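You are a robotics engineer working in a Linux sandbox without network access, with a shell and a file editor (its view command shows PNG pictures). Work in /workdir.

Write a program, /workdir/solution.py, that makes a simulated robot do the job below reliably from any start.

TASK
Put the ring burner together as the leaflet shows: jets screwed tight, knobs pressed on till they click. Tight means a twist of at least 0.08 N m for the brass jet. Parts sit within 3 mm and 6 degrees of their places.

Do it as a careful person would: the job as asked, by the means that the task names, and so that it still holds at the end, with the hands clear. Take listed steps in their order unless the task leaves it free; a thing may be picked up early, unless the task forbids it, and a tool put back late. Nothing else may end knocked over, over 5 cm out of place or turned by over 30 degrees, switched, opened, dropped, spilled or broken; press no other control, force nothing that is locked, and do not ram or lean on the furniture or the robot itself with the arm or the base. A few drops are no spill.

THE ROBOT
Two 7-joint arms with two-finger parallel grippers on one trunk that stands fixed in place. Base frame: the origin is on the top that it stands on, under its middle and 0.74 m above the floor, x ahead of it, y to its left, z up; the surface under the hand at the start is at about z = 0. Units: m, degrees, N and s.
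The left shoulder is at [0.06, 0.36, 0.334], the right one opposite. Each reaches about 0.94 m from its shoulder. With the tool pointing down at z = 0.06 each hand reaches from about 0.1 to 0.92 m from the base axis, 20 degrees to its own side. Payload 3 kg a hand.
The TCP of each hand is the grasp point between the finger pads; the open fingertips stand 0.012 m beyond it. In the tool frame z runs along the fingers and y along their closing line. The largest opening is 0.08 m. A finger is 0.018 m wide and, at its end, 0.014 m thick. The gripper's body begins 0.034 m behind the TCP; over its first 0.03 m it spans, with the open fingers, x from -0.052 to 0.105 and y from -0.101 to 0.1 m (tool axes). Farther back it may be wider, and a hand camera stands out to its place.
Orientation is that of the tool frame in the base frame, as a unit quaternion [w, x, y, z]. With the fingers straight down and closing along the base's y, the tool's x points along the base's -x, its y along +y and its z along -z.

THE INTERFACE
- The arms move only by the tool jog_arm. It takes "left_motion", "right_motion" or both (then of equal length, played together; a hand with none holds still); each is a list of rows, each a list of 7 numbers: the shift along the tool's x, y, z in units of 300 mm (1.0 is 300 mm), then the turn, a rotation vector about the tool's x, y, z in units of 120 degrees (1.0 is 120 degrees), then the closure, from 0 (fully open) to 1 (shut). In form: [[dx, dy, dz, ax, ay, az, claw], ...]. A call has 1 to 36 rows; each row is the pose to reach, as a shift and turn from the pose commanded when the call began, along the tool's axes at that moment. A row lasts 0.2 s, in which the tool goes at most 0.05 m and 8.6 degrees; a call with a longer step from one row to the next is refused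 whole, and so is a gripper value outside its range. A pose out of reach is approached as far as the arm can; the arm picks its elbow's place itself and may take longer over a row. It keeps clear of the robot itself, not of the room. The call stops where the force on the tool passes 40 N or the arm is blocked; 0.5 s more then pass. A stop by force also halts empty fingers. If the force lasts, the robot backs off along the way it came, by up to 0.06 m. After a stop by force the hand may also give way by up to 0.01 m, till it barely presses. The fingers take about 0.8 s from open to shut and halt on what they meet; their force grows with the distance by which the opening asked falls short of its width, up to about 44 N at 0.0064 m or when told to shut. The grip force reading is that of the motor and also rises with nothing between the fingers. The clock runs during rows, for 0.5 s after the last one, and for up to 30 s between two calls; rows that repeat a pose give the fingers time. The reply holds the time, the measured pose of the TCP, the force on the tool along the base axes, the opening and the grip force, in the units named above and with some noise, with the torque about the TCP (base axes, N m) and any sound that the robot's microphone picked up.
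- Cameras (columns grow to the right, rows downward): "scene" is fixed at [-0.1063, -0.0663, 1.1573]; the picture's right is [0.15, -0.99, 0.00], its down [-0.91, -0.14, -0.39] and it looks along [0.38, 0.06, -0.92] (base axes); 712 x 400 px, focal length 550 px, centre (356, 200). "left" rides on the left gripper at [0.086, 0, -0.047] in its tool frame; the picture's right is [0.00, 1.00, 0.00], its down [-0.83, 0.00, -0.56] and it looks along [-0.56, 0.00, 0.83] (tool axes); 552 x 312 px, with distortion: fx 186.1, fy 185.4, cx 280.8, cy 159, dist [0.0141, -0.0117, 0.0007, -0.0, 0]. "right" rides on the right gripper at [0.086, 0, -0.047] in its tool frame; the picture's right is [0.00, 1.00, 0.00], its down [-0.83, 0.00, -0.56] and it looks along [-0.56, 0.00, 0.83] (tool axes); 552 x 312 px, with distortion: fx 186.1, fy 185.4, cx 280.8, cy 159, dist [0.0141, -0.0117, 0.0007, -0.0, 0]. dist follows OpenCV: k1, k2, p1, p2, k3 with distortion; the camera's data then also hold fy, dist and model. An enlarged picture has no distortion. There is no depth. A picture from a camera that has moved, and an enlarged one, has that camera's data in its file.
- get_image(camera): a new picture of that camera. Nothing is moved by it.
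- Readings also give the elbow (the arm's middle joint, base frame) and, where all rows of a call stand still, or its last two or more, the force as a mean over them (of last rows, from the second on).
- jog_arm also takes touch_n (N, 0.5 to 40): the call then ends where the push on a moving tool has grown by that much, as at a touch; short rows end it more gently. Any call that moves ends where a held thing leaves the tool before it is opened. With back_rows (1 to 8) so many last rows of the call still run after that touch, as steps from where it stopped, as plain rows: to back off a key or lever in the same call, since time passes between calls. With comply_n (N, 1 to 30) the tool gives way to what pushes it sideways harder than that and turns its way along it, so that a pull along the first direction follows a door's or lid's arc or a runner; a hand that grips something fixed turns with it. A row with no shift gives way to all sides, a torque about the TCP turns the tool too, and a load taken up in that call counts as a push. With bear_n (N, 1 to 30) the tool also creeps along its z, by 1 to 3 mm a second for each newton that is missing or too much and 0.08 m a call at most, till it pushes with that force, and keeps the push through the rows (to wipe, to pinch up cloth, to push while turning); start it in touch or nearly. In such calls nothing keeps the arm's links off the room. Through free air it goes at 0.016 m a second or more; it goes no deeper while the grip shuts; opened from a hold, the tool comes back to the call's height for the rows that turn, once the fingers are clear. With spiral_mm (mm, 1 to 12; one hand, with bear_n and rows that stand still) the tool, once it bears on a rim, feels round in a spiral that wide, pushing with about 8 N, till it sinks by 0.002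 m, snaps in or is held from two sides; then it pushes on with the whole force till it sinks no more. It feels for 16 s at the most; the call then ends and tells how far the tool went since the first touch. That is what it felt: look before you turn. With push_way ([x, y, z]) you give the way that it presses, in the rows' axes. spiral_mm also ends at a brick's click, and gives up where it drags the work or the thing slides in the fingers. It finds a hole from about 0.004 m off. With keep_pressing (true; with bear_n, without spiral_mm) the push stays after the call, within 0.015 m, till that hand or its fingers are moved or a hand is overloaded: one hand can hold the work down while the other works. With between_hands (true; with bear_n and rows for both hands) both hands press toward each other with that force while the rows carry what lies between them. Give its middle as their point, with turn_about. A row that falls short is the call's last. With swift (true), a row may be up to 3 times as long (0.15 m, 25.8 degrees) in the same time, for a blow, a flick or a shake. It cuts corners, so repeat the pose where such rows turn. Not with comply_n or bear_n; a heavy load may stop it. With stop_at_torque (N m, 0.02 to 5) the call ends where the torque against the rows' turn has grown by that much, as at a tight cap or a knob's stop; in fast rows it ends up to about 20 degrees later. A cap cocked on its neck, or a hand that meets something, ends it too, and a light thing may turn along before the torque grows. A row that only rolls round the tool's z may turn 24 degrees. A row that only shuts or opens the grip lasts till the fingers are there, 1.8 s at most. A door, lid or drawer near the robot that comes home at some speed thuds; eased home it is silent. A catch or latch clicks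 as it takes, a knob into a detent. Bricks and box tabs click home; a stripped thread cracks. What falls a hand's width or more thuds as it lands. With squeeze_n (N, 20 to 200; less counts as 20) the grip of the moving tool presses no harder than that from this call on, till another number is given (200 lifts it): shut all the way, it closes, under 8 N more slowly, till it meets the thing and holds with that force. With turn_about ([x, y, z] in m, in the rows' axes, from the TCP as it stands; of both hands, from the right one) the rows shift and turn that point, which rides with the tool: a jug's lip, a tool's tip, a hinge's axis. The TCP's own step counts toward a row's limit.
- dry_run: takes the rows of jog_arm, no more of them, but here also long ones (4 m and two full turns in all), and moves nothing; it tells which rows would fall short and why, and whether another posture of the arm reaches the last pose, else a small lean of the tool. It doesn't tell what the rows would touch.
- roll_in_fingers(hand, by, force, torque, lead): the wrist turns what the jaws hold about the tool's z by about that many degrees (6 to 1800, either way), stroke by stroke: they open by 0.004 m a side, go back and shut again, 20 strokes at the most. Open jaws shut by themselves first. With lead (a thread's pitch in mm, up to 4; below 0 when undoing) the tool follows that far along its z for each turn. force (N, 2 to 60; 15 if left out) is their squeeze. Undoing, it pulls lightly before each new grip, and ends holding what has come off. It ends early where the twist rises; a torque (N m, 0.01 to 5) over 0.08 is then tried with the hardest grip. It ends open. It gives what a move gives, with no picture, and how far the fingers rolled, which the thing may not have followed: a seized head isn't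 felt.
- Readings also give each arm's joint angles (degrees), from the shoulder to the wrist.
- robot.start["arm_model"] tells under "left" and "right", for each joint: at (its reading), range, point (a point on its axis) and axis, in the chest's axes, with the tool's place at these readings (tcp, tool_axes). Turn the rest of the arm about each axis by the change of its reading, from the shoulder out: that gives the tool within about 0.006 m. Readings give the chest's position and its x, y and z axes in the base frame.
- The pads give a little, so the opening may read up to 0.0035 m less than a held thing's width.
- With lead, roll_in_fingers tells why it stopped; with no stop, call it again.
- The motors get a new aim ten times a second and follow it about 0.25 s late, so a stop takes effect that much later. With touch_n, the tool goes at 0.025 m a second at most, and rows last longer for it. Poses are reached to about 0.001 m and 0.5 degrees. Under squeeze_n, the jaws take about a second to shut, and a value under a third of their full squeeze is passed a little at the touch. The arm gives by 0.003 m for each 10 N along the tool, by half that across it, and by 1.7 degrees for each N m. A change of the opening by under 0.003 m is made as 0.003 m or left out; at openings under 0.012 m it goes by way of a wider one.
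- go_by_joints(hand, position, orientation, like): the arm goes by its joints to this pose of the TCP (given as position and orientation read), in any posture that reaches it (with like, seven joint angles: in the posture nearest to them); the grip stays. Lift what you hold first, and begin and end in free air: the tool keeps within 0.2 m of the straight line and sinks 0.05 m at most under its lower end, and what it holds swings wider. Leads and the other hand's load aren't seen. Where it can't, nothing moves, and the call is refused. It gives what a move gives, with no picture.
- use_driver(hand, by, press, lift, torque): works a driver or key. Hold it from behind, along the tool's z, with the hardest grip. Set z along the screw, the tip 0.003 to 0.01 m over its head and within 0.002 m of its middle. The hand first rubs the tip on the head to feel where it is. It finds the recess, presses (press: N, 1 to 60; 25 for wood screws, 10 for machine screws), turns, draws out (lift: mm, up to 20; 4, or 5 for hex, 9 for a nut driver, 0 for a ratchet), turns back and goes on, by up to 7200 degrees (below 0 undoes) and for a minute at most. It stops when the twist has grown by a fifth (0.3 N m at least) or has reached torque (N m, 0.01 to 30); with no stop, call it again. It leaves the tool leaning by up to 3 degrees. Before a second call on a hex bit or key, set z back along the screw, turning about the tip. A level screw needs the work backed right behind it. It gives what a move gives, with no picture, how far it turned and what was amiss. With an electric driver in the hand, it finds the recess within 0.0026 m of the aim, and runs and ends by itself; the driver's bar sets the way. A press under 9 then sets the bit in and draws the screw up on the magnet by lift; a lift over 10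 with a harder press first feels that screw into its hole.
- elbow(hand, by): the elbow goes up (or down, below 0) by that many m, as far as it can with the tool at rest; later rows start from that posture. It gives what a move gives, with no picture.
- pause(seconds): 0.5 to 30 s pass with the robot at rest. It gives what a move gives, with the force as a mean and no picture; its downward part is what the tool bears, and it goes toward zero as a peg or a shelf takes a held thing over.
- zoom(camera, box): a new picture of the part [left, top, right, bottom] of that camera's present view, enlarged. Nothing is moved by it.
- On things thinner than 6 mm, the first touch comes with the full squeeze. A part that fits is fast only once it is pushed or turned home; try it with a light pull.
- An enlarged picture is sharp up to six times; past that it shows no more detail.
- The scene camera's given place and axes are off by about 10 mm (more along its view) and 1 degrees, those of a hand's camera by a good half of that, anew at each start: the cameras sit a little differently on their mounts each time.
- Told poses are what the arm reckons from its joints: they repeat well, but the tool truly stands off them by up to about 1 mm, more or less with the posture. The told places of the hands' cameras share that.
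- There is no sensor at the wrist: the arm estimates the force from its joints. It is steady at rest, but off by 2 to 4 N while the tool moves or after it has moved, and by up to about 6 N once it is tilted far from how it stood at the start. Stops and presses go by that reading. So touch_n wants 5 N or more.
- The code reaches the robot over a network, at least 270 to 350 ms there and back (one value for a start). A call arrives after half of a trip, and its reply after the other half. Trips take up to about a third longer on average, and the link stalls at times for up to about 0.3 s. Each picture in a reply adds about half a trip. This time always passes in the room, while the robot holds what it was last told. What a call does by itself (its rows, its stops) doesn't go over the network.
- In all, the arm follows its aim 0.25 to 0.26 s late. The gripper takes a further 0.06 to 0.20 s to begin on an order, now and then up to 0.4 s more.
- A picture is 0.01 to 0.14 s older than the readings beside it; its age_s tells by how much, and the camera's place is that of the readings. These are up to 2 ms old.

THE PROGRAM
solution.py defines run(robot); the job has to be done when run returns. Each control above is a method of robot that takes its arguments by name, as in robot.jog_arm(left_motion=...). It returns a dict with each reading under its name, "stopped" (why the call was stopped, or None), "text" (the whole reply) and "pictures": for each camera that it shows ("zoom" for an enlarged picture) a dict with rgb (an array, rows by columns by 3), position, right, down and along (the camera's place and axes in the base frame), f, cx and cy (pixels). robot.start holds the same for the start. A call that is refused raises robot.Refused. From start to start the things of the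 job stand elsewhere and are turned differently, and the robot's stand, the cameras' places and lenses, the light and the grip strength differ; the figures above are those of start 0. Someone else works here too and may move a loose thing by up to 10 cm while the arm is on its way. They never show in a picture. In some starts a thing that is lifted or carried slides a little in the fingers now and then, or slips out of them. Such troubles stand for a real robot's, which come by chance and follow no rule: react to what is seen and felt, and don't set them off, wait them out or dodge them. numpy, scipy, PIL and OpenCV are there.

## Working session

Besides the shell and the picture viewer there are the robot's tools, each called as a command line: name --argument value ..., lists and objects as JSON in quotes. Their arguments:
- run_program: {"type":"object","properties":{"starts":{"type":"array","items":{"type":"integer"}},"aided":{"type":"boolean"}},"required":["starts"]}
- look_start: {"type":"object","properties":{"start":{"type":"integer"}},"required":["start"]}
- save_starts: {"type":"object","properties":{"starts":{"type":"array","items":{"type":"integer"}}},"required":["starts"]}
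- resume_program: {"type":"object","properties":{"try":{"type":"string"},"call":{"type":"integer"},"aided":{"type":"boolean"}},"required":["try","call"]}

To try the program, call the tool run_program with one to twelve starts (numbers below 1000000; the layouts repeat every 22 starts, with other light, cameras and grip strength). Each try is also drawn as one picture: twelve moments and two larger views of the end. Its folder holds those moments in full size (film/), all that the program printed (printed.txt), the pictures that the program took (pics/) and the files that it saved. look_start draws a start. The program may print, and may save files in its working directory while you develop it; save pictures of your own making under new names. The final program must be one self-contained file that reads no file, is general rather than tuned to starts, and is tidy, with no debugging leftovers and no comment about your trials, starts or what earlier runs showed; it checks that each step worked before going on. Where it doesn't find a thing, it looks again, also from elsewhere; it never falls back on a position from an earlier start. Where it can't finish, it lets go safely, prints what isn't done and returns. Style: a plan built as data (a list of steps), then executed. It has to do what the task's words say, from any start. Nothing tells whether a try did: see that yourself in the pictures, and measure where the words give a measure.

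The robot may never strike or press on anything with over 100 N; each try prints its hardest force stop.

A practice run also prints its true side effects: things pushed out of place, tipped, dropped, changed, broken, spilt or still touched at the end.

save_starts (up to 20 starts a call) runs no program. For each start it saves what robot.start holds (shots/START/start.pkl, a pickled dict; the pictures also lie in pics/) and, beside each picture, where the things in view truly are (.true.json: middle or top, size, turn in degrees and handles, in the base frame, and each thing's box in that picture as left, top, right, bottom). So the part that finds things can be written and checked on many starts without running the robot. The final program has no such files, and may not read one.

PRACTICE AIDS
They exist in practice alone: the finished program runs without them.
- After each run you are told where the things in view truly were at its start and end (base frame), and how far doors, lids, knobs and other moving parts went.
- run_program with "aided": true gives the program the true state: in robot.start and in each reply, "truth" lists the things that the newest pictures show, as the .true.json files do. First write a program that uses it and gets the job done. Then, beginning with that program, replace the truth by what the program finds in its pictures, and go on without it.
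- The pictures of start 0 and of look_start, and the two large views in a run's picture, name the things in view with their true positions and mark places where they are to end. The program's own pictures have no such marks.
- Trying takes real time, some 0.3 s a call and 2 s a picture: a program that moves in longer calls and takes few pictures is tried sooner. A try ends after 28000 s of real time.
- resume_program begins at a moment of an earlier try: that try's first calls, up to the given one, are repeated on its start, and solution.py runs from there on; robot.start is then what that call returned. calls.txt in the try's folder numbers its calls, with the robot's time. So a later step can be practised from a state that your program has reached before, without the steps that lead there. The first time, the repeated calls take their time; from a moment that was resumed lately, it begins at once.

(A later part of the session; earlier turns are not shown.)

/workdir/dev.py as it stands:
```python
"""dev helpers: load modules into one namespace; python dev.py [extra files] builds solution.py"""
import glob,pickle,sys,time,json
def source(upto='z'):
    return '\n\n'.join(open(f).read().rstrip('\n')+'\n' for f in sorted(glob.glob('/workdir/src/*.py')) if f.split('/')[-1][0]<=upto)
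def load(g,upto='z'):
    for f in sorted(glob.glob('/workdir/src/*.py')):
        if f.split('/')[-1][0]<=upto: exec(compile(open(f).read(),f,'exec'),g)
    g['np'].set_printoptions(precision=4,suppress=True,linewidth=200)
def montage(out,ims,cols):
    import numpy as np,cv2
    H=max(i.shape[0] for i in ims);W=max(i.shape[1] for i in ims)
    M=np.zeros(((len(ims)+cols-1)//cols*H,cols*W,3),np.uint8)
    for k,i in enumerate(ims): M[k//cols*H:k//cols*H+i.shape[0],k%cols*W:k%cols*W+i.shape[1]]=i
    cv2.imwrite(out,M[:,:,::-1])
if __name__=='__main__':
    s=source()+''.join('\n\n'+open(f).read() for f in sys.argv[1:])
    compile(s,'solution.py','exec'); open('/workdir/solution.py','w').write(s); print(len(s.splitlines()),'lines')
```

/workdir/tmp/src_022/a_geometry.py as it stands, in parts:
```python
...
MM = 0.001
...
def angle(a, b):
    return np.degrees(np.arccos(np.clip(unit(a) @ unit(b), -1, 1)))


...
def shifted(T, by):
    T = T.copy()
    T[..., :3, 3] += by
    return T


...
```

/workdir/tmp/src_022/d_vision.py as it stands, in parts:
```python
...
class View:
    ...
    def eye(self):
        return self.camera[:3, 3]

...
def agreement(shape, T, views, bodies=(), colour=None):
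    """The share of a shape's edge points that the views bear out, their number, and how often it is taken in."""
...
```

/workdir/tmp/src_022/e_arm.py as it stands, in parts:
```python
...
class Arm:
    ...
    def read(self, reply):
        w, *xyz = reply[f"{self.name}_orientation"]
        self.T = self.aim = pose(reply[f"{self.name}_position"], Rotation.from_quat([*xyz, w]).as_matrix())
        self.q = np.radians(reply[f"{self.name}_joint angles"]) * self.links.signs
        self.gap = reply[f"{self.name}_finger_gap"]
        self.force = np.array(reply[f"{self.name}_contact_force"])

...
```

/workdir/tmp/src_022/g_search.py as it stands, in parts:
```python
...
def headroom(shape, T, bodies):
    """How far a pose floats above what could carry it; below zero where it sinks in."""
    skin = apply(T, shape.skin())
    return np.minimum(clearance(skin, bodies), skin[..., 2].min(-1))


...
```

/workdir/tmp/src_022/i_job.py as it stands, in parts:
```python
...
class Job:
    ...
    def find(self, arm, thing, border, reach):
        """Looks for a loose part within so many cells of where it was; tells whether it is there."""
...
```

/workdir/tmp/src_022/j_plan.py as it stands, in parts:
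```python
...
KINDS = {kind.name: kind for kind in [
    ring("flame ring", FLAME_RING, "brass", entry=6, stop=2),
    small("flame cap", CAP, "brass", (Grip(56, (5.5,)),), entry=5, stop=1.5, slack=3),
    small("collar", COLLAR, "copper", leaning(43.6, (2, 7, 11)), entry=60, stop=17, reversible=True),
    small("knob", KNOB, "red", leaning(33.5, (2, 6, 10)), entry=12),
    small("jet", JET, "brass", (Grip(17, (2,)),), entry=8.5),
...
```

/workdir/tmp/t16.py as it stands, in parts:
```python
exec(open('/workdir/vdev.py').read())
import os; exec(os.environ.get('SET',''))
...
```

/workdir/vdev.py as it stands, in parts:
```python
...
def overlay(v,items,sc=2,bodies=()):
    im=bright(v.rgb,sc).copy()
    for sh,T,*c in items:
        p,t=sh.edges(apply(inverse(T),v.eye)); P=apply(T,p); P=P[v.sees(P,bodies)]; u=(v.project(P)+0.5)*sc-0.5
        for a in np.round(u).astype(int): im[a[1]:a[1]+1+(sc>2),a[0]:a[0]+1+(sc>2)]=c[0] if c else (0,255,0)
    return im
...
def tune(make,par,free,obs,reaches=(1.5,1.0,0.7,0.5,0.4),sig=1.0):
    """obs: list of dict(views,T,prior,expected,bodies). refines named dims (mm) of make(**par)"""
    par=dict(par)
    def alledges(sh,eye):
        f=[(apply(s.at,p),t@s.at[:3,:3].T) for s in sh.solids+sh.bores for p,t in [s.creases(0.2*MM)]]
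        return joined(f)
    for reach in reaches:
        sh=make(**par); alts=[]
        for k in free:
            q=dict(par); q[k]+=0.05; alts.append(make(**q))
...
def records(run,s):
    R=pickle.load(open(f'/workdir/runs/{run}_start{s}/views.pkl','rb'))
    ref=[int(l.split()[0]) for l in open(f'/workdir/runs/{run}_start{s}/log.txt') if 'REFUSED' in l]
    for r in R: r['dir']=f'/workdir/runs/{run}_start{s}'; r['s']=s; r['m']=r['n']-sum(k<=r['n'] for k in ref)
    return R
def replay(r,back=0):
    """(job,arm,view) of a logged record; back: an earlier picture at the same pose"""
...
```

View /workdir/tmp/v.png

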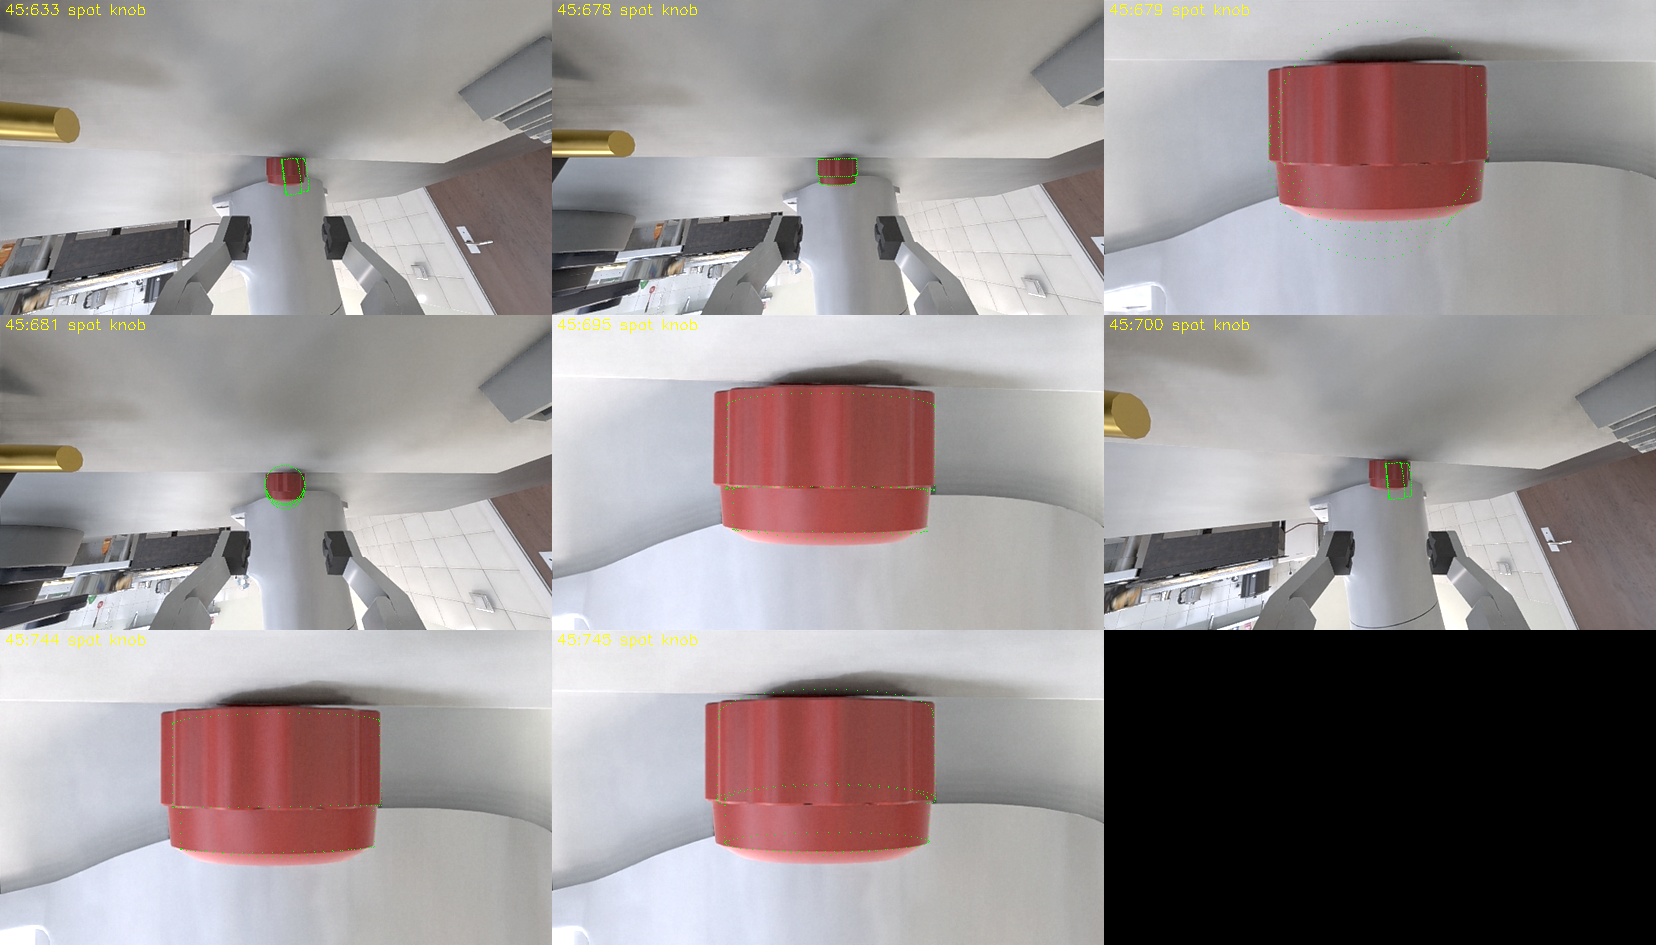

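```bash
cd /workdir && export OMP_NUM_THREADS=1 OPENBLAS_NUM_THREADS=1 && cat > tmp/t51.py <<'E'
exec(open('/workdir/vdev.py').read())
import os; exec(os.environ.get('SET',''))
_settle=settle; ims=[]
def settle(kind,guess,views,bodies):
    g,share=_settle(kind,guess,views,bodies); h=headroom(kind.shape,g.T,bodies); a=agreement(kind.shape,g.T,views,bodies,kind.colour); a0=agreement(kind.shape,g.T,views,bodies)
    print(f'   from {guess.T[:3,3].round(3)} t{angle(guess.T[:3,2],Z):.0f} s{guess.score:.1f} -> {g.T[:3,3].round(4)} ax{g.T[:3,2].round(2)} t{angle(g.T[:3,2],Z):.0f} score {g.score:.1f} share {share:.2f} head {h*1000:.1f} agr {a[0]:.2f}({a0[0]:.2f})/{a[1]:.0f}')
    return g,share
R=records('022',45); true=[x for x in R if x['n']==689][0]['pose']
for n,back in (633,1),(678,1),(679,0),(695,0),(744,0),(700,1):
    r=[x for x in R if x['n']==n and x['tag']=='spot'][0]; job,arm,v=replay(r,back); kind=KINDS[r['kind']]
    th=[t for t in job.room.things if t.kind is kind and t.T is not None and np.allclose(t.T,r['pose'])][0]
    th.T=shifted(true,np.array([-2,1,0])*MM)
    arm.look=lambda *a: v
    print(n,'eye',v.eye.round(3),'expected',th.T[:3,3].round(4),th.T[:3,2].round(2)); print(job.find(arm,th,12,1),th.T[:3,3].round(4),th.T[:3,2].round(2))
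    im=overlay(v,[(kind.shape,true)],1); 
    for e in np.round(v.edgels).astype(int): im[e[1],e[0]]=(0,0,255)
    im[v.colours['red']&(np.indices(im.shape[:2]).sum(0)%4==0)]=(255,255,0)
    ims.append(im)
dev.montage('tmp/v.png',ims,3)
E
python tmp/t51.py
```

```text
633 eye [ 0.292 -0.259  0.069] expected [ 0.1814 -0.3184  0.0078] [-0.43 -0.    0.9 ]
   from [ 0.178 -0.323  0.017] t90 s3.2 -> [ 0.1666 -0.3273  0.0177] ax[ 0.83  0.54 -0.15] t98 score 1.3 share 0.15 head -0.6 agr 0.15(0.15)/76
   from [ 0.181 -0.32   0.012] t44 s2.8 -> [ 0.1732 -0.3248  0.011 ] ax[0.4  0.47 0.79] t38 score 0.5 share 0.11 head 0.2 agr 0.11(0.11)/74
   from [ 0.187 -0.318  0.006] t20 s2.4 -> [ 0.1737 -0.3232  0.0036] ax[-0.01  0.14  0.99] t8 score 1.2 share 0.17 head 1.3 agr 0.17(0.17)/62
   from [ 0.171 -0.336  0.017] t90 s2.4 -> [ 0.171  -0.334   0.0159] ax[0.57 0.82 0.08] t85 score 0.7 share 0.09 head -0.6 agr 0.09(0.12)/73
   from [ 0.163 -0.32   0.017] t90 s2.4 -> [ 0.1677 -0.3149  0.0156] ax[ 0.98 -0.16  0.12] t83 score 0.7 share 0.08 head -0.9 agr 0.08(0.10)/71
   from [ 0.195 -0.301  0.017] t90 s2.3 -> [ 0.189  -0.3024  0.0236] ax[ 0.08 -1.    0.01] t90 score 0.4 share 0.07 head -1.8 agr 0.07(0.10)/59
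   from [ 0.19  -0.313  0.017] t90 s2.3 -> [ 0.1774 -0.3188  0.0163] ax[-0.77 -0.64  0.  ] t90 score 0.7 share 0.09 head -0.3 agr 0.09(0.11)/67
   from [ 0.181 -0.318  0.008] t25 s0.0 -> [ 0.1752 -0.3225  0.0057] ax[-0.34  0.05  0.94] t20 score 1.3 share 0.16 head -0.0 agr 0.16(0.16)/64
   from [ 0.208 -0.319  0.027] t90 s2.6 -> [ 0.2008 -0.3159  0.0274] ax[-0.22  0.97 -0.1 ] t96 score 0.7 share 0.08 head -0.5 agr 0.08(0.18)/72
   from [ 0.204 -0.296  0.027] t90 s2.4 -> [ 0.1911 -0.2997  0.0246] ax[ 0.16 -0.98  0.07] t86 score 0.6 share 0.08 head -1.5 agr 0.08(0.12)/59
   from [ 0.192 -0.311  0.027] t90 s2.4 -> [ 0.2078 -0.2988  0.0267] ax[0.9  0.44 0.09] t85 score 0.4 share 0.05 head 0.1 agr 0.05(0.09)/67
   from [ 0.204 -0.317  0.027] t90 s1.8 -> [ 0.2087 -0.3174  0.0266] ax[0.13 0.99 0.09] t85 score 0.5 share 0.07 head 0.1 agr 0.07(0.11)/62
   from [ 0.19  -0.306  0.027] t90 s1.7 -> [ 0.1718 -0.3201  0.0219] ax[ 0.94  0.28 -0.19] t101 score 0.5 share 0.10 head 0.0 agr 0.10(0.13)/75
   from [ 0.218 -0.296  0.027] t90 s1.7 -> [ 0.2102 -0.2973  0.0254] ax[-0.87 -0.44  0.21] t78 score 0.5 share 0.06 head -0.8 agr 0.06(0.11)/64
   from [ 0.202 -0.299  0.027] t90 s1.6 -> [ 0.2042 -0.297   0.0257] ax[ 0.5  -0.84  0.22] t77 score 0.5 share 0.06 head -0.5 agr 0.06(0.15)/54
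   from [ 0.159 -0.332  0.017] t90 s2.3 -> [ 0.1577 -0.3353  0.0167] ax[0.76 0.65 0.03] t88 score 0.4 share 0.05 head 0.1 agr 0.05(0.07)/85
   from [ 0.158 -0.324  0.017] t90 s1.6 -> [ 0.1673 -0.3145  0.0153] ax[ 0.93 -0.34  0.13] t83 score 0.8 share 0.09 head -1.2 agr 0.09(0.10)/69
   from [ 0.176 -0.322  0.017] t90 s1.6 -> [ 0.1811 -0.3185  0.0171] ax[-0.51 -0.86 -0.04] t92 score 0.6 share 0.07 head -1.8 agr 0.07(0.10)/63
   from [ 0.169 -0.326  0.   ] t0 s1.5 -> [ 0.1668 -0.3255  0.0007] ax[ 0. -0.  1.] t0 score 0.6 share 0.08 head 0.7 agr 0.08(0.08)/64
   from [ 0.163 -0.301  0.017] t90 s1.4 -> [ 0.1668 -0.2982  0.0156] ax[ 0.42 -0.88  0.22] t77 score 0.5 share 0.06 head -0.6 agr 0.06(0.08)/74
   from [ 0.175 -0.353  0.017] t90 s2.0 -> [ 0.1686 -0.3548  0.0165] ax[0.98 0.18 0.03] t88 score 0.2 share 0.03 head -0.1 agr 0.03(0.09)/68
   from [ 0.191 -0.353  0.017] t90 s1.8 -> [ 0.1992 -0.3479  0.0242] ax[-0.54  0.81 -0.22] t103 score 0.0 share 0.00 head -4.4 agr 0.07(0.19)/44
   from [ 0.197 -0.348  0.017] t90 s1.6 -> [ 0.1985 -0.3458  0.0224] ax[-0.94 -0.34 -0.04] t92 score 0.0 share 0.00 head -4.2 agr 0.02(0.13)/51
   from [ 0.185 -0.353  0.006] t20 s1.5 -> [ 0.1894 -0.3516  0.0121] ax[0.22 0.35 0.91] t25 score 0.0 share 0.00 head -4.8 agr 0.02(0.14)/45
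   from [ 0.177 -0.35   0.027] t90 s1.3 -> [ 0.2052 -0.3384  0.0273] ax[ 0.88  0.46 -0.07] t94 score 0.2 share 0.02 head -0.1 agr 0.02(0.20)/46
   from [ 0.183 -0.355  0.012] t44 s1.2 -> [ 0.1842 -0.3527  0.0166] ax[0.48 0.31 0.82] t35 score 0.0 share 0.01 head -2.8 agr 0.01(0.07)/54
   from [ 0.183 -0.282  0.017] t90 s1.5 -> [ 0.2002 -0.2754  0.0225] ax[ 0.38 -0.91  0.18] t80 score 0.4 share 0.05 head -3.8 agr 0.05(0.10)/50
   from [ 0.193 -0.301  0.027] t90 s1.4 -> [ 0.2032 -0.295   0.028 ] ax[-0.41  0.9  -0.17] t100 score 0.3 share 0.05 head -0.6 agr 0.05(0.12)/46
   from [ 0.161 -0.301  0.017] t90 s1.3 -> [ 0.153  -0.3128  0.0166] ax[ 0.9  -0.43  0.  ] t90 score 0.3 share 0.04 head -0.0 agr 0.04(0.05)/74
   from [ 0.162 -0.315  0.017] t90 s0.9 -> [ 0.1619 -0.3142  0.0169] ax[-0.41  0.91 -0.03] t91 score 0.3 share 0.04 head -0.0 agr 0.04(0.06)/54
False [ 0.1814 -0.3184  0.0078] [-0.43 -0.    0.9 ]
678 eye [ 0.303 -0.286  0.07 ] expected [ 0.1814 -0.3184  0.0078] [-0.43 -0.    0.9 ]
   from [ 0.171 -0.322  0.017] t90 s3.5 -> [ 0.1655 -0.3207  0.0167] ax[ 1.    0.08 -0.03] t92 score 1.6 share 0.19 head -0.4 agr 0.19(0.19)/75
   from [ 0.182 -0.315  0.012] t44 s3.2 -> [ 0.1714 -0.3204  0.0122] ax[0.61 0.1  0.79] t38 score 0.7 share 0.13 head 0.7 agr 0.13(0.13)/75
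   from [ 0.186 -0.317  0.006] t20 s3.2 -> [ 0.1719 -0.3227  0.0095] ax[0.38 0.19 0.91] t25 score 0.6 share 0.12 head 1.8 agr 0.12(0.12)/72
   from [ 0.193 -0.317  0.017] t90 s2.7 -> [ 0.1744 -0.3219  0.0151] ax[-0.99 -0.05  0.12] t83 score 0.8 share 0.09 head -1.4 agr 0.09(0.11)/72
   from [ 0.19  -0.307  0.017] t90 s2.6 -> [ 0.173  -0.313   0.0174] ax[-0.39 -0.92 -0.05] t93 score 0.8 share 0.10 head 0.1 agr 0.10(0.11)/67
   from [ 0.166 -0.313  0.017] t90 s2.6 -> [ 0.1582 -0.3165  0.017 ] ax[ 0.99 -0.15 -0.06] t93 score 0.8 share 0.09 head -0.4 agr 0.09(0.12)/84
   from [ 0.173 -0.328  0.017] t90 s2.4 -> [ 0.178  -0.328   0.0244] ax[ 0.7   0.7  -0.17] t100 score 0.4 share 0.07 head -2.1 agr 0.07(0.10)/76
   from [ 0.181 -0.318  0.008] t25 s0.0 -> [ 0.176  -0.322   0.0055] ax[-0.38  0.01  0.93] t22 score 1.3 share 0.27 head -0.8 agr 0.27(0.27)/51
True [ 0.1655 -0.3207  0.0167] [ 1.    0.08 -0.03]
679 eye [ 0.303 -0.286  0.07 ] expected [ 0.1814 -0.3184  0.0078] [-0.43 -0.    0.9 ]
   from [ 0.171 -0.322  0.017] t90 s3.8 -> [ 0.1673 -0.3205  0.0165] ax[ 1.    0.09 -0.  ] t90 score 1.7 share 0.19 head -0.2 agr 0.19(0.21)/75
   from [ 0.186 -0.317  0.006] t20 s3.3 -> [ 0.1787 -0.3199  0.0054] ax[-0.01  0.05  1.  ] t3 score 1.0 share 0.21 head -3.5 agr 0.21(0.21)/61
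   from [ 0.181 -0.317  0.012] t44 s3.2 -> [ 0.1672 -0.3207  0.0127] ax[0.75 0.02 0.66] t49 score 0.5 share 0.10 head 0.2 agr 0.10(0.10)/80
   from [ 0.193 -0.317  0.017] t90 s2.8 -> [ 0.175  -0.3214  0.0156] ax[-0.99 -0.09  0.07] t86 score 0.9 share 0.11 head -1.0 agr 0.11(0.13)/72
   from [ 0.188 -0.31   0.017] t90 s2.5 -> [ 0.1986 -0.3073  0.0248] ax[-0.25 -0.97  0.04] t88 score 0.6 share 0.08 head -1.8 agr 0.08(0.12)/63
   from [ 0.175 -0.321  0.006] t20 s2.5 -> [ 0.1745 -0.3225  0.0049] ax[-0.38  0.01  0.93] t22 score 1.2 share 0.28 head -1.3 agr 0.28(0.28)/51
   from [ 0.166 -0.313  0.017] t90 s2.5 -> [ 0.1602 -0.3163  0.0167] ax[ 0.99 -0.14 -0.02] t91 score 0.8 share 0.09 head -0.1 agr 0.09(0.12)/80
   from [ 0.181 -0.318  0.008] t25 s0.0 -> [ 0.1756 -0.3221  0.0052] ax[-0.39  0.    0.92] t23 score 1.2 share 0.25 head -1.2 agr 0.25(0.25)/51
True [ 0.1673 -0.3205  0.0165] [ 1.    0.09 -0.  ]
695 eye [ 0.302 -0.28   0.073] expected [ 0.1814 -0.3184  0.0078] [-0.43 -0.    0.9 ]
   from [ 0.174 -0.321  0.017] t90 s3.5 -> [ 0.1664 -0.3196  0.0164] ax[0.99 0.05 0.09] t85 score 1.0 share 0.11 head -0.1 agr 0.11(0.15)/77
   from [ 0.183 -0.317  0.006] t20 s3.2 -> [ 0.1674 -0.3212  0.0122] ax[0.72 0.07 0.69] t47 score 0.4 share 0.07 head 0.2 agr 0.07(0.07)/79
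   from [ 0.179 -0.317  0.012] t44 s3.0 -> [ 0.1678 -0.3211  0.0125] ax[0.73 0.07 0.68] t47 score 0.4 share 0.07 head 0.2 agr 0.07(0.07)/80
   from [ 0.173 -0.328  0.017] t90 s2.6 -> [ 0.164  -0.3301  0.0165] ax[ 0.79  0.61 -0.01] t91 score 0.8 share 0.09 head -0.2 agr 0.09(0.11)/79
   from [ 0.166 -0.313  0.017] t90 s2.5 -> [ 0.1606 -0.3162  0.0164] ax[ 0.99 -0.14  0.02] t89 score 0.7 share 0.08 head -0.2 agr 0.08(0.11)/80
   from [ 0.189 -0.316  0.017] t90 s2.5 -> [ 0.1741 -0.3214  0.0164] ax[-0.91 -0.41  0.09] t85 score 0.4 share 0.05 head -0.1 agr 0.05(0.06)/72
   from [ 0.168 -0.323  0.   ] t0 s2.5 -> [ 0.1599 -0.3254 -0.001 ] ax[-0.  0.  1.] t0 score 1.1 share 0.14 head -1.0 agr 0.14(0.14)/67
   from [ 0.181 -0.318  0.008] t25 s0.0 -> [ 0.1722 -0.3238  0.0055] ax[-0.28  0.05  0.96] t17 score 1.0 share 0.18 head 0.8 agr 0.18(0.20)/73
   from [ 0.198 -0.314  0.027] t90 s2.7 -> [ 0.1767 -0.3276  0.026 ] ax[ 0.7   0.7  -0.18] t100 score 0.4 share 0.06 head -0.6 agr 0.06(0.09)/77
   from [ 0.203 -0.299  0.027] t90 s2.7 -> [ 0.1988 -0.2995  0.0288] ax[ 0.11 -0.99  0.03] t88 score 0.7 share 0.10 head 2.2 agr 0.10(0.19)/59
   from [ 0.208 -0.317  0.027] t90 s2.3 -> [ 0.2033 -0.3196  0.0261] ax[-0.15  0.99 -0.06] t94 score 0.7 share 0.09 head -1.3 agr 0.09(0.15)/59
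   from [ 0.205 -0.322  0.027] t90 s2.2 -> [ 0.21   -0.3222  0.0279] ax[-0.41  0.89 -0.18] t100 score 0.9 share 0.13 head -0.8 agr 0.13(0.20)/51
   from [ 0.216 -0.312  0.027] t90 s2.0 -> [ 0.2191 -0.3139  0.0264] ax[-0.99 -0.17  0.02] t89 score 0.6 share 0.07 head -0.2 agr 0.07(0.12)/60
   from [ 0.203 -0.312  0.016] t20 s1.9 -> [ 0.1811 -0.3199  0.0065] ax[-0.08  0.09  0.99] t7 score 0.8 share 0.18 head -3.1 agr 0.18(0.18)/59
   from [ 0.201 -0.311  0.022] t44 s1.9 -> [ 0.1666 -0.3192  0.0158] ax[0.95 0.04 0.31] t72 score 0.7 share 0.09 head 0.0 agr 0.09(0.11)/78
   from [ 0.163 -0.298  0.017] t90 s1.9 -> [ 0.1641 -0.2959  0.0164] ax[ 0.3  -0.95  0.06] t87 score 1.0 share 0.12 head -0.2 agr 0.12(0.15)/72
   from [ 0.192 -0.351  0.017] t90 s1.9 -> [ 0.2005 -0.3475  0.0237] ax[-0.27  0.96 -0.12] t97 score 0.0 share 0.00 head -4.4 agr 0.08(0.17)/60
   from [ 0.187 -0.332  0.017] t90 s1.7 -> [ 0.193  -0.3294  0.0208] ax[ 0.27 -0.95  0.12] t83 score 0.0 share 0.00 head -4.8 agr 0.06(0.15)/51
   from [ 0.177 -0.351  0.017] t90 s1.7 -> [ 0.1898 -0.3464  0.0228] ax[0.99 0.15 0.05] t87 score 0.1 share 0.01 head -3.5 agr 0.01(0.07)/58
   from [ 0.196 -0.349  0.017] t90 s1.2 -> [ 0.205  -0.3437  0.0228] ax[-0.98 -0.16 -0.08] t95 score 0.0 share 0.00 head -4.3 agr 0.02(0.11)/52
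   from [ 0.19  -0.281  0.017] t90 s1.5 -> [ 0.1991 -0.2792  0.0231] ax[ 0.17 -0.98  0.07] t86 score 0.3 share 0.05 head -3.5 agr 0.05(0.13)/43
   from [ 0.187 -0.309  0.017] t90 s1.5 -> [ 0.2019 -0.3093  0.0241] ax[0.06 1.   0.04] t88 score 0.2 share 0.03 head -2.5 agr 0.03(0.12)/55
   from [ 0.198 -0.302  0.017] t90 s1.2 -> [ 0.2245 -0.2957  0.0258] ax[-0.2   0.98 -0.09] t95 score 0.5 share 0.07 head -2.0 agr 0.11(0.23)/24
   from [ 0.191 -0.301  0.027] t90 s1.1 -> [ 0.1934 -0.2941  0.026 ] ax[0.75 0.65 0.08] t86 score 0.2 share 0.03 head -0.6 agr 0.03(0.09)/61
   from [ 0.191 -0.279  0.017] t90 s1.0 -> [ 0.203  -0.2774  0.0222] ax[-0.81 -0.59 -0.03] t92 score 0.0 share 0.00 head -4.6 agr 0.02(0.14)/40
   from [ 0.196 -0.291  0.006] t20 s1.0 -> [ 0.185  -0.2871  0.0109] ax[0.03 0.05 1.  ] t3 score 0.1 share 0.02 head -0.1 agr 0.02(0.13)/47
   from [ 0.184 -0.294  0.012] t44 s1.0 -> [ 0.1897 -0.2907  0.0193] ax[0.78 0.41 0.47] t62 score 0.0 share 0.00 head -4.7 agr 0.03(0.10)/58
   from [ 0.163 -0.322  0.017] t90 s1.4 -> [ 0.1807 -0.3134  0.0171] ax[ 0.25 -0.96  0.11] t83 score 0.3 share 0.09 head -3.5 agr 0.09(0.13)/34
   from [ 0.17  -0.358  0.017] t90 s1.3 -> [ 0.1935 -0.3507  0.0201] ax[-0.26  0.96 -0.11] t97 score 0.0 share 0.00 head -5.0 agr 0.09(0.17)/61
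   from [ 0.165 -0.326  0.   ] t0 s1.0 -> [ 0.1685 -0.3241  0.0007] ax[0. 0. 1.] t0 score 0.8 share 0.10 head 0.6 agr 0.10(0.10)/63
   from [ 0.158 -0.346  0.017] t90 s1.0 -> [ 0.1564 -0.3497  0.0165] ax[ 0.99 -0.16  0.02] t89 score 0.2 share 0.02 head -0.1 agr 0.02(0.07)/83
   from [ 0.163 -0.341  0.017] t90 s0.9 -> [ 0.1637 -0.335   0.0175] ax[ 0.66  0.74 -0.07] t94 score 0.4 share 0.05 head 0.0 agr 0.05(0.06)/80
   from [ 0.166 -0.329  0.006] t20 s0.8 -> [ 0.1712 -0.3241  0.0051] ax[-0.28  0.05  0.96] t16 score 0.9 share 0.18 head 0.4 agr 0.18(0.19)/74
   from [ 0.165 -0.326  0.02 ] t180 s0.8 -> [ 0.1681 -0.3243  0.0211] ax[ 0.09  0.08 -0.99] t173 score 0.8 share 0.14 head -0.5 agr 0.14(0.14)/57
False [ 0.1814 -0.3184  0.0078] [-0.43 -0.    0.9 ]
744 eye [ 0.302 -0.284  0.07 ] expected [ 0.1814 -0.3184  0.0078] [-0.43 -0.    0.9 ]
   from [ 0.171 -0.322  0.017] t90 s3.4 -> [ 0.1648 -0.3206  0.0173] ax[ 0.99  0.06 -0.08] t95 score 1.5 share 0.17 head -0.3 agr 0.17(0.18)/76
   from [ 0.184 -0.317  0.006] t20 s3.3 -> [ 0.1711 -0.3233  0.0083] ax[0.16 0.17 0.97] t13 score 0.5 share 0.11 head 3.5 agr 0.11(0.12)/71
   from [ 0.181 -0.317  0.012] t44 s3.1 -> [ 0.1673 -0.3209  0.0127] ax[0.75 0.04 0.66] t49 score 0.4 share 0.08 head 0.2 agr 0.08(0.08)/80
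   from [ 0.186 -0.309  0.017] t90 s2.7 -> [ 0.1726 -0.3133  0.017 ] ax[-0.39 -0.92 -0.05] t93 score 0.8 share 0.09 head -0.2 agr 0.09(0.10)/68
   from [ 0.173 -0.328  0.017] t90 s2.6 -> [ 0.1753 -0.3291  0.0205] ax[0.7  0.72 0.01] t89 score 0.4 share 0.07 head -2.6 agr 0.07(0.10)/77
   from [ 0.166 -0.313  0.017] t90 s2.5 -> [ 0.1584 -0.3165  0.017 ] ax[ 0.99 -0.15 -0.05] t93 score 0.8 share 0.09 head -0.3 agr 0.09(0.12)/82
   from [ 0.198 -0.315  0.017] t90 s2.5 -> [ 0.1779 -0.321   0.0168] ax[-1.    0.02 -0.02] t91 score 0.7 share 0.08 head -0.1 agr 0.08(0.11)/70
   from [ 0.181 -0.318  0.008] t25 s0.0 -> [ 0.1747 -0.3227  0.005 ] ax[-0.37  0.02  0.93] t22 score 1.2 share 0.23 head -1.2 agr 0.23(0.23)/62
   from [ 0.197 -0.3    0.017] t90 s2.8 -> [ 0.2024 -0.2998  0.0255] ax[ 0.09 -1.    0.04] t88 score 0.8 share 0.12 head -1.1 agr 0.12(0.23)/53
   from [ 0.208 -0.3    0.027] t90 s2.8 -> [ 0.2021 -0.3012  0.0265] ax[-0.04 -0.99  0.16] t81 score 0.7 share 0.09 head 0.1 agr 0.09(0.16)/60
   from [ 0.199 -0.314  0.027] t90 s2.4 -> [ 0.176  -0.3276  0.028 ] ax[ 0.69  0.66 -0.29] t107 score 0.2 share 0.04 head 0.0 agr 0.04(0.06)/73
   from [ 0.203 -0.32   0.027] t90 s2.4 -> [ 0.1974 -0.3227  0.0269] ax[-0.01  1.   -0.06] t93 score 0.8 share 0.09 head -0.4 agr 0.09(0.13)/66
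   from [ 0.197 -0.32   0.017] t90 s2.2 -> [ 0.2028 -0.3205  0.0259] ax[-0.13  0.99 -0.06] t94 score 0.5 share 0.07 head -1.5 agr 0.07(0.13)/63
   from [ 0.193 -0.314  0.027] t90 s2.2 -> [ 0.204  -0.3155  0.0265] ax[0.99 0.13 0.06] t87 score 0.8 share 0.09 head -0.1 agr 0.09(0.17)/71
   from [ 0.201 -0.314  0.022] t44 s2.1 -> [ 0.1989 -0.3174  0.0228] ax[0.72 0.2  0.66] t49 score 0.4 share 0.07 head 0.4 agr 0.07(0.13)/77
   from [ 0.188 -0.3    0.017] t90 s2.5 -> [ 0.1971 -0.2993  0.0245] ax[-0.24  0.96 -0.14] t98 score 0.2 share 0.02 head -3.5 agr 0.02(0.15)/44
   from [ 0.176 -0.289  0.017] t90 s2.1 -> [ 0.1961 -0.2849  0.0244] ax[0.99 0.15 0.  ] t90 score 0.3 share 0.04 head -2.2 agr 0.05(0.23)/43
   from [ 0.209 -0.299  0.027] t90 s2.4 -> [ 0.2119 -0.2987  0.0276] ax[-0.18  0.98 -0.08] t94 score 0.7 share 0.12 head 0.0 agr 0.12(0.27)/39
   from [ 0.204 -0.28   0.027] t90 s1.9 -> [ 0.2138 -0.2774  0.0271] ax[ 0.17 -0.99 -0.04] t92 score 0.3 share 0.04 head -0.0 agr 0.05(0.12)/36
   from [ 0.192 -0.351  0.017] t90 s1.6 -> [ 0.2004 -0.3476  0.0237] ax[-0.24  0.96 -0.11] t97 score 0.0 share 0.00 head -4.4 agr 0.07(0.14)/60
   from [ 0.187 -0.332  0.017] t90 s1.6 -> [ 0.1935 -0.3294  0.0208] ax[ 0.25 -0.96  0.11] t83 score 0.0 share 0.00 head -4.8 agr 0.06(0.12)/51
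   from [ 0.174 -0.351  0.017] t90 s1.5 -> [ 0.184  -0.3483  0.0214] ax[0.99 0.11 0.02] t89 score 0.0 share 0.00 head -4.9 agr 0.01(0.07)/58
   from [ 0.19  -0.35   0.017] t90 s1.2 -> [ 0.1993 -0.3464  0.0206] ax[-0.99 -0.12 -0.06] t93 score 0.0 share 0.00 head -5.0 agr 0.02(0.10)/51
   from [ 0.169 -0.334  0.017] t90 s1.2 -> [ 0.1652 -0.328   0.0163] ax[ 0.35 -0.93  0.14] t82 score 0.4 share 0.05 head -0.1 agr 0.05(0.14)/63
   from [ 0.187 -0.33   0.027] t90 s1.1 -> [ 0.1916 -0.3291  0.0258] ax[ 0.23 -0.96  0.15] t82 score 0.3 share 0.04 head -0.1 agr 0.04(0.10)/59
   from [ 0.192 -0.352  0.027] t90 s1.0 -> [ 0.1979 -0.3476  0.0283] ax[-0.23  0.96 -0.15] t98 score 0.4 share 0.05 head -0.0 agr 0.05(0.11)/72
   from [ 0.158 -0.346  0.017] t90 s1.0 -> [ 0.1556 -0.3483  0.0165] ax[ 0.98 -0.21  0.03] t88 score 0.2 share 0.02 head -0.1 agr 0.02(0.05)/82
   from [ 0.162 -0.334  0.017] t90 s1.0 -> [ 0.1621 -0.3404  0.0167] ax[ 0.91 -0.41 -0.01] t91 score 0.2 share 0.02 head -0.0 agr 0.02(0.06)/75
   from [ 0.168 -0.35   0.017] t90 s0.9 -> [ 0.1753 -0.3291  0.0204] ax[0.7  0.72 0.02] t89 score 0.4 share 0.07 head -2.4 agr 0.07(0.11)/77
   from [ 0.175 -0.344  0.017] t90 s0.7 -> [ 0.1698 -0.3463  0.0173] ax[-0.79  0.61 -0.06] t93 score 0.2 share 0.02 head -0.1 agr 0.02(0.04)/68
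   from [ 0.168 -0.34   0.017] t90 s0.7 -> [ 0.1869 -0.3322  0.0175] ax[ 0.24 -0.96  0.11] t84 score 0.0 share 0.00 head -4.8 agr 0.07(0.13)/48
False [ 0.1814 -0.3184  0.0078] [-0.43 -0.    0.9 ]
700 eye [ 0.286 -0.256  0.064] expected [ 0.1814 -0.3184  0.0078] [-0.43 -0.    0.9 ]
   from [ 0.175 -0.322  0.017] t90 s3.3 -> [ 0.1674 -0.3274  0.0176] ax[ 0.81  0.57 -0.14] t98 score 1.3 share 0.15 head -0.7 agr 0.15(0.16)/74
   from [ 0.184 -0.319  0.012] t44 s2.8 -> [ 0.1733 -0.325   0.0105] ax[0.37 0.49 0.79] t38 score 0.4 share 0.09 head 0.0 agr 0.09(0.09)/74
   from [ 0.187 -0.316  0.006] t20 s2.4 -> [ 0.1739 -0.3232  0.0039] ax[0.12 0.19 0.97] t13 score 1.0 share 0.16 head 0.0 agr 0.16(0.16)/64
   from [ 0.19  -0.301  0.017] t90 s2.4 -> [ 0.194  -0.2968  0.0243] ax[ 0.24 -0.96  0.11] t84 score 0.7 share 0.09 head -2.2 agr 0.09(0.15)/58
   from [ 0.171 -0.335  0.017] t90 s2.4 -> [ 0.169  -0.3357  0.0163] ax[0.62 0.78 0.04] t88 score 0.4 share 0.04 head -0.3 agr 0.04(0.07)/77
   from [ 0.203 -0.321  0.027] t90 s2.3 -> [ 0.2004 -0.3208  0.0305] ax[-0.56  0.78 -0.27] t105 score 0.6 share 0.08 head 0.3 agr 0.08(0.17)/53
   from [ 0.186 -0.307  0.017] t90 s2.2 -> [ 0.1723 -0.316   0.0167] ax[-0.41 -0.91 -0.  ] t90 score 0.5 share 0.06 head 0.0 agr 0.06(0.06)/71
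   from [ 0.181 -0.318  0.008] t25 s0.0 -> [ 0.177  -0.3218  0.006 ] ax[-0.37  0.03  0.93] t22 score 1.1 share 0.14 head -0.1 agr 0.14(0.14)/62
   from [ 0.183 -0.336  0.017] t90 s2.5 -> [ 0.1803 -0.3371  0.0171] ax[ 0.46 -0.86  0.24] t76 score 0.4 share 0.08 head -3.5 agr 0.08(0.23)/50
   from [ 0.193 -0.353  0.017] t90 s2.2 -> [ 0.1984 -0.3485  0.0237] ax[-0.58  0.78 -0.23] t104 score 0.0 share 0.00 head -4.7 agr 0.07(0.20)/44
   from [ 0.181 -0.355  0.017] t90 s2.1 -> [ 0.1944 -0.3452  0.0242] ax[0.91 0.42 0.05] t87 score 0.1 share 0.01 head -2.4 agr 0.01(0.10)/54
   from [ 0.185 -0.355  0.012] t44 s1.8 -> [ 0.1896 -0.3508  0.0163] ax[0.32 0.45 0.83] t33 score 0.1 share 0.02 head -2.9 agr 0.02(0.13)/45
   from [ 0.199 -0.348  0.017] t90 s1.5 -> [ 0.1985 -0.3454  0.0225] ax[-0.92 -0.4  -0.01] t90 score 0.0 share 0.00 head -4.1 agr 0.02(0.12)/49
   from [ 0.192 -0.313  0.027] t90 s2.2 -> [ 0.1942 -0.3118  0.0259] ax[0.7  0.71 0.07] t86 score 0.4 share 0.04 head -0.6 agr 0.04(0.10)/75
   from [ 0.205 -0.292  0.027] t90 s2.2 -> [ 0.1934 -0.2968  0.0256] ax[ 0.23 -0.96  0.13] t83 score 0.6 share 0.08 head -0.9 agr 0.08(0.14)/58
   from [ 0.196 -0.301  0.027] t90 s1.9 -> [ 0.2016 -0.2963  0.0255] ax[ 0.52 -0.82  0.23] t77 score 0.5 share 0.08 head -0.6 agr 0.08(0.16)/52
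   from [ 0.204 -0.316  0.027] t90 s1.9 -> [ 0.21   -0.3153  0.0267] ax[0.07 1.   0.07] t86 score 0.7 share 0.10 head 0.1 agr 0.10(0.15)/56
   from [ 0.194 -0.309  0.027] t90 s1.7 -> [ 0.1816 -0.3206  0.0287] ax[ 0.8   0.55 -0.24] t104 score 0.2 share 0.02 head -1.0 agr 0.02(0.04)/71
   from [ 0.205 -0.315  0.027] t90 s1.7 -> [ 0.2082 -0.3124  0.0275] ax[-0.4   0.9  -0.16] t99 score 0.5 share 0.07 head -0.9 agr 0.07(0.13)/49
   from [ 0.203 -0.303  0.022] t44 s1.6 -> [ 0.211  -0.2968  0.0224] ax[0.54 0.54 0.64] t50 score 0.4 share 0.10 head -0.3 agr 0.11(0.19)/39
   from [ 0.161 -0.336  0.017] t90 s2.0 -> [ 0.1613 -0.3385  0.017 ] ax[ 0.63  0.77 -0.04] t92 score 0.5 share 0.05 head -0.1 agr 0.05(0.07)/82
   from [ 0.175 -0.342  0.017] t90 s1.5 -> [ 0.1835 -0.3346  0.0202] ax[-0.56  0.78 -0.28] t106 score 0.9 share 0.13 head -1.9 agr 0.13(0.18)/51
   from [ 0.163 -0.325  0.017] t90 s1.5 -> [ 0.172  -0.3191  0.0158] ax[ 0.57 -0.77  0.28] t74 score 0.8 share 0.11 head -0.1 agr 0.11(0.18)/63
   from [ 0.175 -0.322  0.017] t90 s1.5 -> [ 0.1794 -0.3198  0.0169] ax[-0.43 -0.9  -0.02] t91 score 0.5 share 0.07 head -0.0 agr 0.07(0.09)/62
   from [ 0.168 -0.329  0.   ] t0 s1.4 -> [ 0.1611 -0.3326  0.0002] ax[ 0. -0.  1.] t0 score 0.6 share 0.07 head 0.2 agr 0.07(0.07)/67
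   from [ 0.178 -0.285  0.017] t90 s1.5 -> [ 0.1901 -0.2785  0.0196] ax[ 0.45 -0.87  0.19] t79 score 0.0 share 0.00 head -4.9 agr 0.08(0.15)/45
   from [ 0.181 -0.303  0.017] t90 s1.1 -> [ 0.1799 -0.303   0.0198] ax[ 0.27  0.96 -0.05] t93 score 0.1 share 0.02 head -2.0 agr 0.02(0.08)/55
   from [ 0.16  -0.345  0.017] t90 s1.3 -> [ 0.1515 -0.3556  0.0171] ax[ 0.95 -0.31 -0.04] t92 score 0.2 share 0.02 head 0.0 agr 0.02(0.07)/76
False [ 0.1814 -0.3184  0.0078] [-0.43 -0.    0.9 ]
```

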